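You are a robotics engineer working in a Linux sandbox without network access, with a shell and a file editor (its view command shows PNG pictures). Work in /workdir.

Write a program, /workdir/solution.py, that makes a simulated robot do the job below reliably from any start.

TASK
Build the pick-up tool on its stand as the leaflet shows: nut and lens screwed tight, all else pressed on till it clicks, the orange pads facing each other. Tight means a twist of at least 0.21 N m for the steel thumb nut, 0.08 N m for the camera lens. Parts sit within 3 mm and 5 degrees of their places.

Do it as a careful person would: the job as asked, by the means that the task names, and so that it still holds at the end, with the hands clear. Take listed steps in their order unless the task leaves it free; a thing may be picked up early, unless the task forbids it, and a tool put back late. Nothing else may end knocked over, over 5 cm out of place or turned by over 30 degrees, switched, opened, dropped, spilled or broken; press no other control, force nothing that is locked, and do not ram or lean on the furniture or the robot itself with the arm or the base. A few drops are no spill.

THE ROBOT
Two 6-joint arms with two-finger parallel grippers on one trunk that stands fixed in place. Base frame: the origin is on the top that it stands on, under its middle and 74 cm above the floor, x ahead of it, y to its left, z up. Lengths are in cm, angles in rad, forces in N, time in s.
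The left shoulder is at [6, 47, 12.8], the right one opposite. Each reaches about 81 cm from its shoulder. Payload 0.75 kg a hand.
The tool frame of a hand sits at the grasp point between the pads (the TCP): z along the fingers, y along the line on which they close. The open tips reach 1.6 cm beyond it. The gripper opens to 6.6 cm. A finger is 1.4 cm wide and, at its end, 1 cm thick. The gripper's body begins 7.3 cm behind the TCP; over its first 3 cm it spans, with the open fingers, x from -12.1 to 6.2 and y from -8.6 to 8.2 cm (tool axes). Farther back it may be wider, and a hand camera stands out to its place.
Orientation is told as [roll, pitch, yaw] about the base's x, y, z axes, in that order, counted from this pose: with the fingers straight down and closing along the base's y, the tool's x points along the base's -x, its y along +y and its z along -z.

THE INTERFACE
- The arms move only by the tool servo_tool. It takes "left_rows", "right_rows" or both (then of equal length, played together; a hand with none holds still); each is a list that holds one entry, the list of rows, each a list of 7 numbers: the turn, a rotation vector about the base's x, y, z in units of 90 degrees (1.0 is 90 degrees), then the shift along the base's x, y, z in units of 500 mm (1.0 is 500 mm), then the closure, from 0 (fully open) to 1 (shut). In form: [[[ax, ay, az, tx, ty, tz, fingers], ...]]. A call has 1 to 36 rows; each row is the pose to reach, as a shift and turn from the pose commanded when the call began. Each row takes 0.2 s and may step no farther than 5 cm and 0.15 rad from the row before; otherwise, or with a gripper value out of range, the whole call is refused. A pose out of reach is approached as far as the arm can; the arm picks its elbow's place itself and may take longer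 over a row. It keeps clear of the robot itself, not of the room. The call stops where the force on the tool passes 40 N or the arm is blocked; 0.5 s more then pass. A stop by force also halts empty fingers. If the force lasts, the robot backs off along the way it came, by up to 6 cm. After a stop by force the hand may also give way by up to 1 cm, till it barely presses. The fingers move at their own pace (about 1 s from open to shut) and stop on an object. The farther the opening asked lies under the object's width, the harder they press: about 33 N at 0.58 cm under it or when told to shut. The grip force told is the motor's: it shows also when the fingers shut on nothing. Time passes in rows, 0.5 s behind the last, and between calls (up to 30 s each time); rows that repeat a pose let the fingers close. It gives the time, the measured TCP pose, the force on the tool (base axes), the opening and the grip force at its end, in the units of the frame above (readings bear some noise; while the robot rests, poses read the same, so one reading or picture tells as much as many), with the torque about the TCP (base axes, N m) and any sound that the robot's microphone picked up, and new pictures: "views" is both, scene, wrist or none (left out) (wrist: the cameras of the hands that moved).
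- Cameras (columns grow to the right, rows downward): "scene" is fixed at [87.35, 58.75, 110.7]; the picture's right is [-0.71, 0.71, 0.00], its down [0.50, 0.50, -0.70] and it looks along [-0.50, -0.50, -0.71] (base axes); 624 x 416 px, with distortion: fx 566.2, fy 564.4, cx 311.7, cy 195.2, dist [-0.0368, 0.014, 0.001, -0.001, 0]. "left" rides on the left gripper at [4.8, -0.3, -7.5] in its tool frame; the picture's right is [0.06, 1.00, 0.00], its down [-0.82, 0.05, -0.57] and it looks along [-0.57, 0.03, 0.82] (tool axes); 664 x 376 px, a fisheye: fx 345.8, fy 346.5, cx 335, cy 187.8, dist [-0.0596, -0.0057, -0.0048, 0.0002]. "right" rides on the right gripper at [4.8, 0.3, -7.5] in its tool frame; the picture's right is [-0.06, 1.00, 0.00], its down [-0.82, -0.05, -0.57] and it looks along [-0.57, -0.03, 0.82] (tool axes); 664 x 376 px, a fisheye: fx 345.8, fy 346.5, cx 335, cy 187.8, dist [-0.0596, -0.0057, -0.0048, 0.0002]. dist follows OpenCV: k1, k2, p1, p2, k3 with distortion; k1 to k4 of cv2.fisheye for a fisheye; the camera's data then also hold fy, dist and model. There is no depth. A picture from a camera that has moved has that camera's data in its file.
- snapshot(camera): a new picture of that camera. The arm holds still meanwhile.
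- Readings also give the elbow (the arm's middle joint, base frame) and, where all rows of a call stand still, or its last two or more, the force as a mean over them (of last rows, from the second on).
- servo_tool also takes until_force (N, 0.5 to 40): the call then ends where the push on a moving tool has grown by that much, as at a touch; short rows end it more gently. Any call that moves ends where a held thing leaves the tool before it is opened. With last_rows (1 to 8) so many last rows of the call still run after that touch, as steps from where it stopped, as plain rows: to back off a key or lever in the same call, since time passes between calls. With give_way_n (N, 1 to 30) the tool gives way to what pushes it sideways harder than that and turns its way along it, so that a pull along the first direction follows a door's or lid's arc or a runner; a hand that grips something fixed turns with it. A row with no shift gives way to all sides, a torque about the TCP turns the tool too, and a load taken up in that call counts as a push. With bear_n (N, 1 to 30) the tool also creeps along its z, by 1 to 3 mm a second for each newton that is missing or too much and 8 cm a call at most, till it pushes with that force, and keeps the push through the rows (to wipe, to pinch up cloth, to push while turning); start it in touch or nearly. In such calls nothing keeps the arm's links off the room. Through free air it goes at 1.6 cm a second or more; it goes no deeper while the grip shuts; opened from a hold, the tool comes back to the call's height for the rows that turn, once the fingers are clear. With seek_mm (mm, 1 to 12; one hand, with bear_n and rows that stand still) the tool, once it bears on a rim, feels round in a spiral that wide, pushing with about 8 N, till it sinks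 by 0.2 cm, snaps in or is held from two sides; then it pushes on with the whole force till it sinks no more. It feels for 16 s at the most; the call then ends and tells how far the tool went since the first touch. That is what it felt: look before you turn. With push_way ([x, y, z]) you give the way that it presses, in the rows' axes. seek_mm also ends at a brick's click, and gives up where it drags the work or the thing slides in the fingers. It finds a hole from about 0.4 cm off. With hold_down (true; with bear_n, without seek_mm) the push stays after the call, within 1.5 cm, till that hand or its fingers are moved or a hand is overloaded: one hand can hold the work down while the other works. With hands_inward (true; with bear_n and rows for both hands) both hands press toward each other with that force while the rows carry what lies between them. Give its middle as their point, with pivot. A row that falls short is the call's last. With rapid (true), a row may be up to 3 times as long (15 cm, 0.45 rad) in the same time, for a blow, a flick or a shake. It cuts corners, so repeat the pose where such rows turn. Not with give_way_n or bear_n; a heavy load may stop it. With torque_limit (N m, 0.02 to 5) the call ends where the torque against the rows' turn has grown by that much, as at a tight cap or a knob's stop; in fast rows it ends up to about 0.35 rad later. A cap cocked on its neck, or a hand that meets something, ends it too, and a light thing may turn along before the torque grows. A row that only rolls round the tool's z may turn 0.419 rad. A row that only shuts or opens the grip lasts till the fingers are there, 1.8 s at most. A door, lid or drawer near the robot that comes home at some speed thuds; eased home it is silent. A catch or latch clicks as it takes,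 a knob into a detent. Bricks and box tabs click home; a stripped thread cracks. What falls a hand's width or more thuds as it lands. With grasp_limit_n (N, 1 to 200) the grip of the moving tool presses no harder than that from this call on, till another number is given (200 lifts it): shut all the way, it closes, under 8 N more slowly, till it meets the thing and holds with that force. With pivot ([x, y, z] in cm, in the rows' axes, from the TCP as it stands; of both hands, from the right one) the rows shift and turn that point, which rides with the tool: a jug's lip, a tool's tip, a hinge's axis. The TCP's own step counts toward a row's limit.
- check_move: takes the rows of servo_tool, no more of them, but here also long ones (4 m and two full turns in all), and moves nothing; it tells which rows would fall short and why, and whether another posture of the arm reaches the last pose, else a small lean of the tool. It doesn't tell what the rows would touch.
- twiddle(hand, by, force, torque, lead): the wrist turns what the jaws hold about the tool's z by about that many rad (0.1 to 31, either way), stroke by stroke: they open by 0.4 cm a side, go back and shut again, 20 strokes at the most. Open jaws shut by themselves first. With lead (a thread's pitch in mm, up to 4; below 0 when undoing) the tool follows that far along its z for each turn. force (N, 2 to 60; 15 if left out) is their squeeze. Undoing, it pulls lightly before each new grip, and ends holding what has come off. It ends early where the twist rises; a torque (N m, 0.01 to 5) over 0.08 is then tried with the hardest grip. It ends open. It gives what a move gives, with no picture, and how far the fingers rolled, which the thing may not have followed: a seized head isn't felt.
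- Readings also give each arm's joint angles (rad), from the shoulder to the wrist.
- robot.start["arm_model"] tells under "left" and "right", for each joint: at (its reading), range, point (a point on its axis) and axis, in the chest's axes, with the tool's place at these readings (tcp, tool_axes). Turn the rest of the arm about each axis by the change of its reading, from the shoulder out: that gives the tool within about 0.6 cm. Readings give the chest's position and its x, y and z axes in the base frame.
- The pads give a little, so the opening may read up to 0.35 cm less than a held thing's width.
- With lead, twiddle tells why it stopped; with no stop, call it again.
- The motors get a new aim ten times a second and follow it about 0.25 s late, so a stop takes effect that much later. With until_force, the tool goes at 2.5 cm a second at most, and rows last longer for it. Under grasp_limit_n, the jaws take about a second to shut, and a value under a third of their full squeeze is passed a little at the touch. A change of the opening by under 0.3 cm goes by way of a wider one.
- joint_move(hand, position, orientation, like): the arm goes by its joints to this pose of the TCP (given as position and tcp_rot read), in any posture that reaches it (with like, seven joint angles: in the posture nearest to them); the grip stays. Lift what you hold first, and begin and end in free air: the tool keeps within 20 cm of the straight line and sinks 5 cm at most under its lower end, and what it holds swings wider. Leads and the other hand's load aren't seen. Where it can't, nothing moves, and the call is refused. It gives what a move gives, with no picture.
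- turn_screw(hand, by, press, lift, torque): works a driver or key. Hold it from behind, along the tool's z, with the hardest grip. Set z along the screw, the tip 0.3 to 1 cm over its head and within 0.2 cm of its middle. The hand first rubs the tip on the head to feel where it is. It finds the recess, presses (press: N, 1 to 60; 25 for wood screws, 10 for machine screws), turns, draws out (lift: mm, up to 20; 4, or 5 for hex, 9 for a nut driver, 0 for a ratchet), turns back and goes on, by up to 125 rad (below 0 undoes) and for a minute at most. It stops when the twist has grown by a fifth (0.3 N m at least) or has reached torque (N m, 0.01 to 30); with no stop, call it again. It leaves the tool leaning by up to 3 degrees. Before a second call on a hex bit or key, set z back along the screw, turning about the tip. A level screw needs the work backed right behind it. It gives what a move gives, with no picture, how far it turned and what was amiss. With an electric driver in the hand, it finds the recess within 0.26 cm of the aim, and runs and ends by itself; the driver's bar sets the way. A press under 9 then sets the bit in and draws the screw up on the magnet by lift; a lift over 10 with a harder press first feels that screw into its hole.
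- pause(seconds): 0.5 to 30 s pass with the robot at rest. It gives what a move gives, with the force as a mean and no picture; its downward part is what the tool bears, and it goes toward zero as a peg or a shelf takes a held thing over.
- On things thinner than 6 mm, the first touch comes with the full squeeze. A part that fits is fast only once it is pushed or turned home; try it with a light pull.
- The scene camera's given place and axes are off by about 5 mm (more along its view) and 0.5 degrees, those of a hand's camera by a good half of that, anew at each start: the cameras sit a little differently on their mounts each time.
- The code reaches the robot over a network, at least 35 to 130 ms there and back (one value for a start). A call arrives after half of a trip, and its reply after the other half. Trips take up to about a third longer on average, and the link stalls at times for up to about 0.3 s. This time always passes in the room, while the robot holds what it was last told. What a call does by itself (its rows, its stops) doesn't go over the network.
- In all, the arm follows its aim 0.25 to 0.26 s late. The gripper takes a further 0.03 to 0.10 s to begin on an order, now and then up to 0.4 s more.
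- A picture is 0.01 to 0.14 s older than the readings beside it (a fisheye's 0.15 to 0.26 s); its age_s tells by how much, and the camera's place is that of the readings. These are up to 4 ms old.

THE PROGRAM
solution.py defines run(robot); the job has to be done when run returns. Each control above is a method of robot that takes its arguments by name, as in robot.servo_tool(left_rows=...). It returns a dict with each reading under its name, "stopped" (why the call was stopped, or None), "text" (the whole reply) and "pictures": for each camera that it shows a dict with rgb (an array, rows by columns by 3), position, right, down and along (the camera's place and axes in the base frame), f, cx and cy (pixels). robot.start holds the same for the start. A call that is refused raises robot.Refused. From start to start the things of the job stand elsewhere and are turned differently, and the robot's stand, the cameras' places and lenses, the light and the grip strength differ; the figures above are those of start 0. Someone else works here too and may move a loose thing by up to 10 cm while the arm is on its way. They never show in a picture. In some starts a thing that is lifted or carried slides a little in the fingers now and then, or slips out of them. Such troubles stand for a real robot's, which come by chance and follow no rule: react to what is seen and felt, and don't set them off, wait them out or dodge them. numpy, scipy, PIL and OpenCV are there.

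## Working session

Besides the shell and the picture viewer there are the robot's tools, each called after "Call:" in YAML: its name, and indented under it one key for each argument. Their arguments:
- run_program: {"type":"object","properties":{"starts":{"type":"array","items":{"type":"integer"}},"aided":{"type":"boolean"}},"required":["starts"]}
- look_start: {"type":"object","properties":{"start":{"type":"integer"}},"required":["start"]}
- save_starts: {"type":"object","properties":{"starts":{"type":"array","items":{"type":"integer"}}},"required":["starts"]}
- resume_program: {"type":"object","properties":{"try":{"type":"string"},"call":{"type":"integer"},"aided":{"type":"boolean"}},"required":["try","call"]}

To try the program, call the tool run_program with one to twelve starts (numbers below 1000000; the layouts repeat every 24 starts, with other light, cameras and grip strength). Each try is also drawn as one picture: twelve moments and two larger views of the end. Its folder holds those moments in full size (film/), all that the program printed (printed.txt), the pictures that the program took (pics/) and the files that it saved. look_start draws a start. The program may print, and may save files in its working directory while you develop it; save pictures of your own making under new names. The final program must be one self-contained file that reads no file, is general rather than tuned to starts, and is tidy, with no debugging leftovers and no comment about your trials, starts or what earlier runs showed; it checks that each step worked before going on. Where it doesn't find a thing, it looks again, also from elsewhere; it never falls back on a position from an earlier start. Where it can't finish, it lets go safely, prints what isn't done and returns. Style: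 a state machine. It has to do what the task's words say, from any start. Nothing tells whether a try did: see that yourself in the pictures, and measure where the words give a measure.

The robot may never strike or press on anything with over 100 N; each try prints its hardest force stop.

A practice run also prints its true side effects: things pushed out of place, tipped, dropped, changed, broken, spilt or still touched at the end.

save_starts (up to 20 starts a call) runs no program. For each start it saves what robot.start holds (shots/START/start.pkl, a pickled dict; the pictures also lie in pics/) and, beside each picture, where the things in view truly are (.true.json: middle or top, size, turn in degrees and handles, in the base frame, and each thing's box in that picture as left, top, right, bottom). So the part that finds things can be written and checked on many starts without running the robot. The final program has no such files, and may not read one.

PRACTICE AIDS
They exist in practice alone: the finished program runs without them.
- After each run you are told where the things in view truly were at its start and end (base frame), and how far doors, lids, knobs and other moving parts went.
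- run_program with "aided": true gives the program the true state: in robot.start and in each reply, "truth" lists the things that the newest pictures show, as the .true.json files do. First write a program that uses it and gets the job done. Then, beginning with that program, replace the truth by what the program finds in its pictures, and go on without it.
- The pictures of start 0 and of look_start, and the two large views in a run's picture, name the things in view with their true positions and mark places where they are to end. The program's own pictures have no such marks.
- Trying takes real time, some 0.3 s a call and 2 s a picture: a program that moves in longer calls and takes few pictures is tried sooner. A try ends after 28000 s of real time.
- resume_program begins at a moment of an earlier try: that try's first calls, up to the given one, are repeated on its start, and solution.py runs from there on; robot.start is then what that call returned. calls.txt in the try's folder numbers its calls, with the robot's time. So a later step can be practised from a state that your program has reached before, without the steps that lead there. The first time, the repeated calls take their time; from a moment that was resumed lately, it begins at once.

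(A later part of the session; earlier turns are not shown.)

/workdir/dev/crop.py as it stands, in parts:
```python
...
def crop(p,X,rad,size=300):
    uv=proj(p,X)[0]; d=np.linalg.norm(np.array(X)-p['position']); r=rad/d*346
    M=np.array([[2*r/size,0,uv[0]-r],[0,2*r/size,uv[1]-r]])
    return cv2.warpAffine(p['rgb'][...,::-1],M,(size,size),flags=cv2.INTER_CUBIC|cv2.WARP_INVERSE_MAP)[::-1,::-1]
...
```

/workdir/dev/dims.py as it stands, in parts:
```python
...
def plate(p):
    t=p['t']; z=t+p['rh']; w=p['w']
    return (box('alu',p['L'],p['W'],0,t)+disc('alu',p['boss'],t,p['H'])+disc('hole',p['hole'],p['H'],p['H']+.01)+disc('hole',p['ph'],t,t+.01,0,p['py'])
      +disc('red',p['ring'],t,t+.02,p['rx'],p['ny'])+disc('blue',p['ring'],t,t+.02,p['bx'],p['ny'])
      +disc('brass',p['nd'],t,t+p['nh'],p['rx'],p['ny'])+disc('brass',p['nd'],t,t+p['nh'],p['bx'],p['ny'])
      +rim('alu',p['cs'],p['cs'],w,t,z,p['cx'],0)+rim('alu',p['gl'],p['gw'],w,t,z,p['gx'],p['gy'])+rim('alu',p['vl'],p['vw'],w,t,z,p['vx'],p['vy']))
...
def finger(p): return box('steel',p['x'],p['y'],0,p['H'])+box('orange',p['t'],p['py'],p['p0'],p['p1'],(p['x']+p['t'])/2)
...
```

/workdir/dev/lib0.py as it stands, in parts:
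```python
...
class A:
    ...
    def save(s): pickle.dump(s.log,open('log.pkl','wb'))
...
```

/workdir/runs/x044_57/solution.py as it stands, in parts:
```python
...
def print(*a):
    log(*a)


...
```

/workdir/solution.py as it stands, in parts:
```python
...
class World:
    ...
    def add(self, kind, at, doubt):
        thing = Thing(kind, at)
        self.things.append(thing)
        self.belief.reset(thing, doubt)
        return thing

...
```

```bash
cd /workdir; grep -n "def screw" -A48 solution.py; echo; echo "-- file access / leftovers:"; grep -n -i -E "open\(|imwrite|imread|pickle|truth|\.save|np\.load|start [0-9]|trial|debug|TODO|earlier run" solution.py; echo "-- prints:"; grep -n "print(" solution.py; echo "-- unused names:"; python3 - <<'E'
import ast,re
s=open('solution.py').read(); t=ast.parse(s)
names=set()
for n in ast.walk(t):
    if isinstance(n,(ast.FunctionDef,ast.ClassDef)): names.add(n.name)
for n in t.body:
    if isinstance(n,ast.Assign):
        for x in ast.walk(n.targets[0]):
            if isinstance(x,ast.Name): names.add(x.id)
    if isinstance(n,(ast.Import,ast.ImportFrom)):
        for a in n.names: names.add(a.asname or a.name)
print([n for n in names if len(re.findall(r'\b'+re.escape(n)+r'\b',s))<2 and not n.startswith('__') and n.upper() not in s])
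E
head -30 solution.py; for s in $(seq 264 275); do cmp -s solution.py runs/057_start$s/solution.py || echo differs $s; done
```

```text
2216:    def screw(self, arm, part, seat):
2217-        """Turns a part that stands below the open jaws till it resists the full twist twice running.
2218-
2219-        Where the jaws slip on it in between, three times in all will do once the whole thread is run.
2220-        """
2221-        thread, opening = THREADS[part.kind], arm.opening
2222-        length, twists = 2 * np.pi * thread.start / thread.pitch, thread.tight
2223-        upright = downward(*apply(part.at, Z * (HANDLING[part.kind].tips + TIP)), yaw_of(arm.tool @ pose(rotation=DOWN)))
2224-        arm.hover(upright, 0.4)
2225-        low, high = self.stroke_range(arm, part)
2226-        turned, running, in_all = 0.0, 0, 0
2227-        while turned < length + 20:
2228-            part.at = seat.at(max(0, thread.start * (1 - turned / length)))
2229-            self.wind_back(arm, part, low)
2230-            if running or turned > length + 5:
2231-                angle, resisted = self.stroke(arm, 1.0, 25, thread.hard, twists[0])
2232-                if turned > length:
2233-                    in_all, twists = in_all + resisted, twists if resisted else twists[1:] or twists
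2234-            else:
2235-                angle, resisted = self.stroke(arm, high - low, 1, thread.squeeze, thread.snug)
2236-            arm.grip(opening)
2237-            turned, running = turned + max(angle, 0.5), (running + 1) * resisted
2238-            if 3 in (running, in_all):
2239-                part.at = seat.at()
2240-                return self.withdraw(arm, part)
2241-        raise Trouble(f"the {part.kind} does not get tight")
2242-
2243-
2244-# ----------------------------------------------------------------------------------------
2245-# The job, as a state machine
2246-# ----------------------------------------------------------------------------------------
2247-
2248-Step = namedtuple("Step", "kind base place")
2249-STEPS = [
2250-    Step("plate", "stand", flat(0, 0, STAND_TOP)),
2251-    Step("nut", "stand", flat(0, 0, STAND_TOP + 2.4)),
2252-    Step("blue coupling", "plate", flat(0.8, -3.8, 0.8)),
2253-    Step("red coupling", "plate", flat(-2.6, -3.8, 0.8)),
2254-    Step("vacuum block", "plate", flat(6.2, 3.3, 0.8)),
2255-    Step("gripper body", "plate", flat(6.2, -1.8, 0.8)),
2256-    Step("camera", "plate", flat(-6.6, 0, 0.8)),
2257-    Step("lens", "camera", flat(0, 0, 4.45)),
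2258-    Step("cup", "vacuum block", flat(-1.6, 0, 5.45)),
2259-    Step("cup", "vacuum block", flat(1.6, 0, 5.45)),
2260-    Step("finger", "gripper body", flat(-1.6, 0, 4.05)),
2261-    Step("finger", "gripper body", flat(1.6, 0, 4.05, np.pi)),
2262-    Step("ring light", "lens", flat(0, 0, 2.05)),
2263-    Step("diffuser", "ring light", flat(0, 0, 0.9)),
2264-]

-- file access / leftovers:
-- prints:
594:    def footprint(self):
1139:        self.solids = [(*thing.footprint(), thing) for thing in things]
1514:        for shape, at in (thing.footprint() for thing in things):
2286:                print(f"Trouble: {trouble}.")
2291:            print("Not mounted:", ", ".join(left))
2293:            print("Not all the mounted parts are clicked in.")
2295:            print("The tool is built.")
2328:            print("Not found:", ", ".join(self.cell.missing()))
2444:            print(f"Trouble: the {part.kind} does not sit in its place.")
-- unused names:
[]
"""Builds the pick-up tool on its stand, part by part in the leaflet's order.

The hands' cameras survey the bench, and models of the things are fitted to the pictures. One filter holds the
things' poses together with the errors of the arms and cameras, so each picture near a part sharpens both.
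A planner picks the hand and the grip for each part. The state machine at the end of the file picks it, puts it
on, presses it till it clicks or screws it tight, and checks it before going on to the next.
"""

from collections import namedtuple
from copy import copy
from enum import Enum
from functools import cache
from itertools import product

import cv2
import numpy as np
from numpy.lib.stride_tricks import sliding_window_view
from scipy.linalg import block_diag
from scipy.ndimage import distance_transform_edt
from scipy.spatial.transform import Rotation

# ----------------------------------------------------------------------------------------
# Poses (4x4 matrices, cm) and twists (turn, shift)
# ----------------------------------------------------------------------------------------

DEG = np.pi / 180
X, Y, Z = np.eye(3)
DOWN = np.diag([-1.0, 1.0, -1.0])
```

```bash
cd /workdir; cat > dev/end057.py <<'E'
import numpy as np
# plate(x,y,z,turn) nut red blue camera lens ring diffuser body block finger(+turn) finger(+turn) cup cup
R={
264:[(22.4,1.0,5.5,90),(22.3,1.0,7.6),(26.2,-1.6,6.4),(26.2,1.8,6.4),(22.4,-5.6,7.6),(22.4,-5.6,11.3),(22.3,-5.5,12.3),(22.3,-5.5,13.0),(24.2,7.2,7.1),(19.1,7.3,8.2),(24.2,8.7,11.3,-90),(24.2,5.8,11.3,89),(19.1,8.9,11.5),(19.1,5.7,11.5)],
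265:[(12.8,-6.1,5.5,-90),(12.7,-6.0,7.6),(9.0,-3.5,6.4),(9.0,-6.9,6.4),(12.7,.5,7.6),(12.7,.5,11.3),(12.7,.5,12.4),(12.7,.5,13.0),(11.0,-12.3,7.1),(16.1,-12.2,8.2),(11.0,-13.7,11.3,90),(11.0,-10.8,11.3,-91),(16.1,-10.6,11.5),(16.1,-13.8,11.5)],
266:[(12.8,-5.9,5.5,-90),(12.7,-6.0,7.6),(9.0,-3.3,6.4),(8.9,-6.7,6.5),(12.8,.7,7.6),(12.8,.7,11.3),(12.8,.7,12.4),(12.8,.7,13.0),(10.9,-12.1,7.1),(16.0,-12.1,8.2),(10.9,-13.6,11.3,89),(11.0,-10.7,11.3,-91),(16.0,-13.7,11.5),(16.1,-10.5,11.5)],
267:[(12.8,-6.1,5.5,-90),(12.7,-6.0,7.6),(8.9,-3.5,6.4),(9.0,-6.9,6.4),(12.7,.5,7.6),(12.7,.5,11.3),(12.7,.5,12.4),(12.7,.5,13.0),(11.0,-12.3,7.1),(16.1,-12.2,8.2),(11.0,-13.7,11.3,90),(11.0,-10.8,11.3,-90),(16.1,-10.6,11.5),(16.1,-13.8,11.5)],
268:[(12.8,-6.0,5.5,-90),(12.7,-6.0,7.6),(9.0,-3.4,6.4),(9.0,-6.8,6.4),(12.7,.6,7.6),(12.7,.6,11.3),(12.7,.6,12.3),(12.7,.6,13.0),(11.0,-12.2,7.1),(16.1,-12.2,8.2),(11.0,-13.7,11.3,90),(11.0,-10.8,11.3,-90),(16.1,-10.6,11.5),(16.1,-13.8,11.5)],
269:[(12.8,-5.9,5.5,-90),(12.7,-6.0,7.6),(9.0,-3.3,6.4),(9.0,-6.8,6.4),(12.7,.7,7.6),(12.7,.7,11.3),(12.7,.7,12.3),(12.7,.7,13.0),(11.0,-12.1,7.1),(16.1,-12.1,8.2),(11.0,-10.7,11.3,-90),(11.0,-13.6,11.3,90),(16.1,-10.5,11.5),(16.1,-13.7,11.5)],
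270:[(12.8,-1.0,5.5,-90),(12.7,-1.0,7.6),(9.0,1.6,6.4),(9.0,-1.8,6.4),(12.7,5.6,7.6),(12.7,5.6,11.3),(12.7,5.6,12.4),(12.7,5.6,13.1),(11.0,-7.2,7.1),(16.1,-7.2,8.2),(11.0,-8.7,11.3,90),(11.0,-5.8,11.3,-90),(16.1,-8.8,11.5),(16.1,-5.6,11.5)],
271:[(12.8,-6.1,5.5,-90),(12.7,-6.0,7.6),(8.9,-3.5,6.4),(9.0,-6.9,6.4),(12.7,.5,7.6),(12.7,.5,11.3),(12.7,.5,12.4),(12.8,.6,13.1),(11.0,-12.3,7.1),(16.1,-12.2,8.2),(11.0,-10.8,11.3,-90),(11.0,-13.7,11.3,90),(16.1,-10.6,11.5),(16.1,-13.8,11.5)],
272:[(12.8,-6.0,5.5,-90),(12.7,-6.0,7.6),(9.0,-3.4,6.5),(9.0,-6.8,6.4),(12.8,.6,7.6),(12.8,.6,11.3),(12.8,.6,12.3),(12.8,.6,13.0),(11.0,-12.2,7.1),(16.1,-12.2,8.2),(11.0,-13.7,11.3,90),(11.0,-10.8,11.3,-91),(16.1,-10.6,11.5),(16.1,-13.8,11.5)],
273:[(12.8,-6.1,5.5,-90),(12.7,-6.0,7.6),(9.0,-3.5,6.4),(9.0,-6.9,6.4),(12.7,.5,7.6),(12.7,.5,11.3),(12.7,.5,12.3),(12.7,.5,13.0),(11.0,-12.3,7.1),(16.1,-12.2,8.2),(11.0,-10.8,11.3,-90),(11.0,-13.7,11.3,90),(16.1,-10.6,11.5),(16.1,-13.8,11.5)],
274:[(12.6,4.1,5.5,-90),(12.7,4.0,7.6),(8.9,6.7,6.4),(8.9,3.3,6.4),(12.7,10.7,7.6),(12.7,10.7,11.3),(12.7,10.7,12.4),(12.7,10.7,13.1),(10.8,-2.1,7.1),(15.9,-2.1,8.2),(10.8,-.7,11.3,-91),(10.8,-3.6,11.3,89),(15.9,-.5,11.5),(15.9,-3.7,11.5)],
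275:[(22.2,1.0,5.5,90),(22.3,1.0,7.6),(26.1,-1.6,6.4),(26.0,1.8,6.4),(22.3,-5.6,7.6),(22.3,-5.6,11.3),(22.3,-5.6,12.3),(22.3,-5.6,13.0),(24.0,7.2,7.1),(18.9,7.1,8.2),(24.0,8.6,11.3,-91),(24.0,5.7,11.3,90),(18.9,5.5,11.5),(18.9,8.7,11.5)]}
rel={}
for s,r in R.items():
    p=r[0]; a=np.radians(p[3]); M=np.array([[np.cos(a),np.sin(a),0],[-np.sin(a),np.cos(a),0],[0,0,1]])
    q=[M@(np.array(x[:3])-p[:3]) for x in r[1:]]
    q[9:11]=sorted(q[9:11],key=lambda v:v[0]); q[11:13]=sorted(q[11:13],key=lambda v:v[0])
    rel[s]=np.array(q)
    lo,hi=sorted(r[10:12],key=lambda f:f[1])
    print(s,'finger turns (low y, high y):',lo[3],hi[3])
med=np.median(list(rel.values()),axis=0); print(med.round(2))
print({s:round(float(np.linalg.norm(v-med,axis=1).max()),2) for s,v in rel.items()})
E
python3 dev/end057.py; sed -n 2248,2256p solution.py
python3 - <<'E'
from PIL import Image
import glob
ims=[]
for s in range(264,276):
    im=Image.open(f'/workdir/runs/057_start{s}/film.png').convert('RGB'); ims.append(im.crop((960,400,1280,600)).resize((400,250)))
W=Image.new('RGB',(1600,750))
for i,im in enumerate(ims): W.paste(im,(400*(i%4),250*(i//4)))
W.save('/workdir/v/ends057.png')
E
```

```text
264 finger turns (low y, high y): 89 -90
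265 finger turns (low y, high y): 90 -91
266 finger turns (low y, high y): 89 -91
267 finger turns (low y, high y): 90 -90
268 finger turns (low y, high y): 90 -90
269 finger turns (low y, high y): 90 -90
270 finger turns (low y, high y): 90 -90
271 finger turns (low y, high y): 90 -90
272 finger turns (low y, high y): 90 -91
273 finger turns (low y, high y): 90 -90
274 finger turns (low y, high y): 89 -91
275 finger turns (low y, high y): 90 -91
[[-0.   -0.1   2.1 ]
 [-2.6  -3.8   0.9 ]
 [ 0.8  -3.8   0.9 ]
 [-6.6  -0.1   2.1 ]
 [-6.6  -0.1   5.8 ]
 [-6.6  -0.1   6.85]
 [-6.6  -0.1   7.5 ]
 [ 6.2  -1.8   1.6 ]
 [ 6.2   3.3   2.7 ]
 [ 4.8  -1.8   5.8 ]
 [ 7.7  -1.8   5.8 ]
 [ 4.6   3.3   6.  ]
 [ 7.8   3.3   6.  ]]
{264: 0.23, 265: 0.1, 266: 0.14, 267: 0.1, 268: 0.05, 269: 0.1, 270: 0.1, 271: 0.17, 272: 0.11, 273: 0.1, 274: 0.22, 275: 0.1}
Step = namedtuple("Step", "kind base place")
STEPS = [
    Step("plate", "stand", flat(0, 0, STAND_TOP)),
    Step("nut", "stand", flat(0, 0, STAND_TOP + 2.4)),
    Step("blue coupling", "plate", flat(0.8, -3.8, 0.8)),
    Step("red coupling", "plate", flat(-2.6, -3.8, 0.8)),
    Step("vacuum block", "plate", flat(6.2, 3.3, 0.8)),
    Step("gripper body", "plate", flat(6.2, -1.8, 0.8)),
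    Step("camera", "plate", flat(-6.6, 0, 0.8)),
```

View /workdir/v/ends057.png

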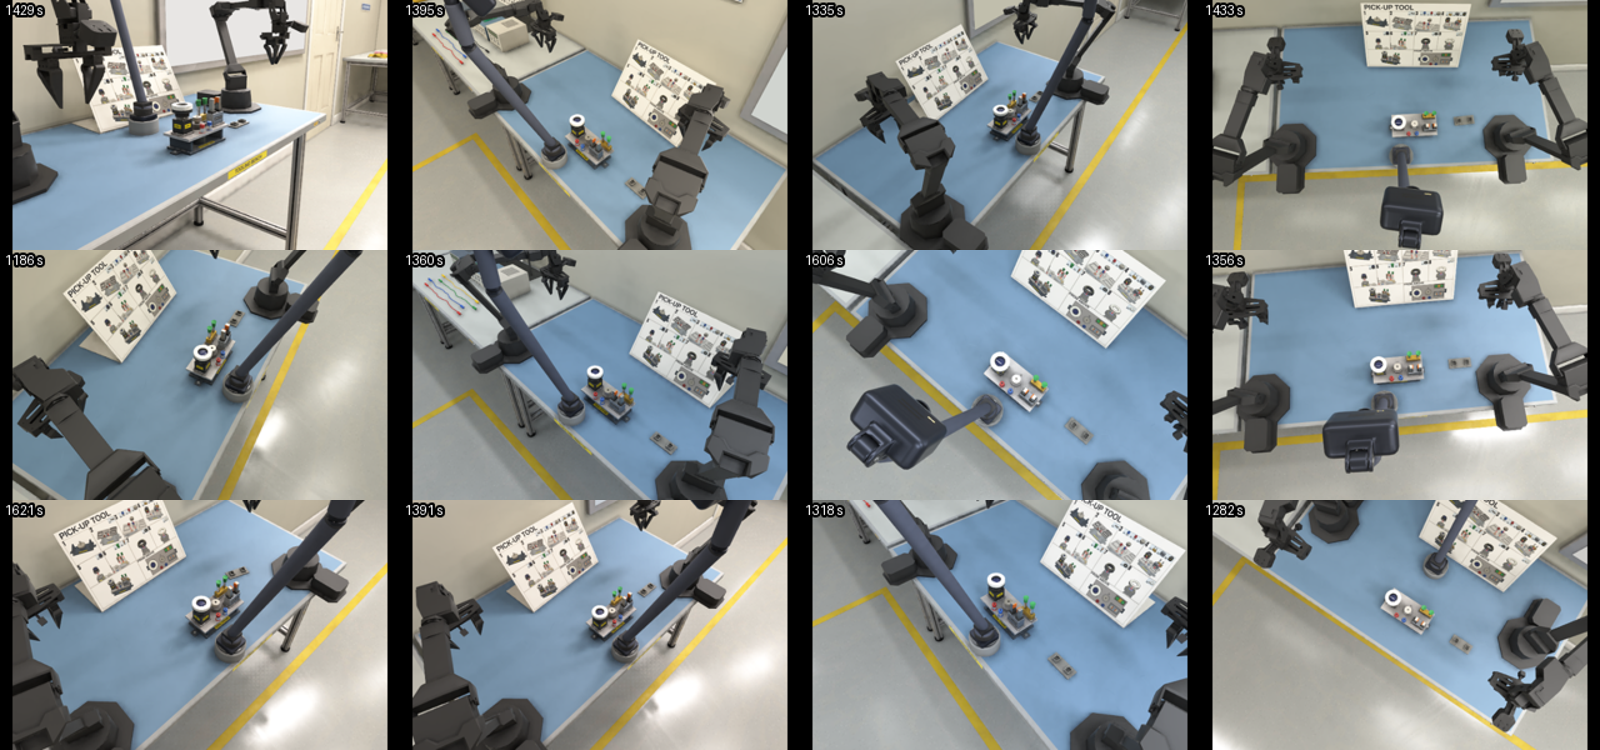

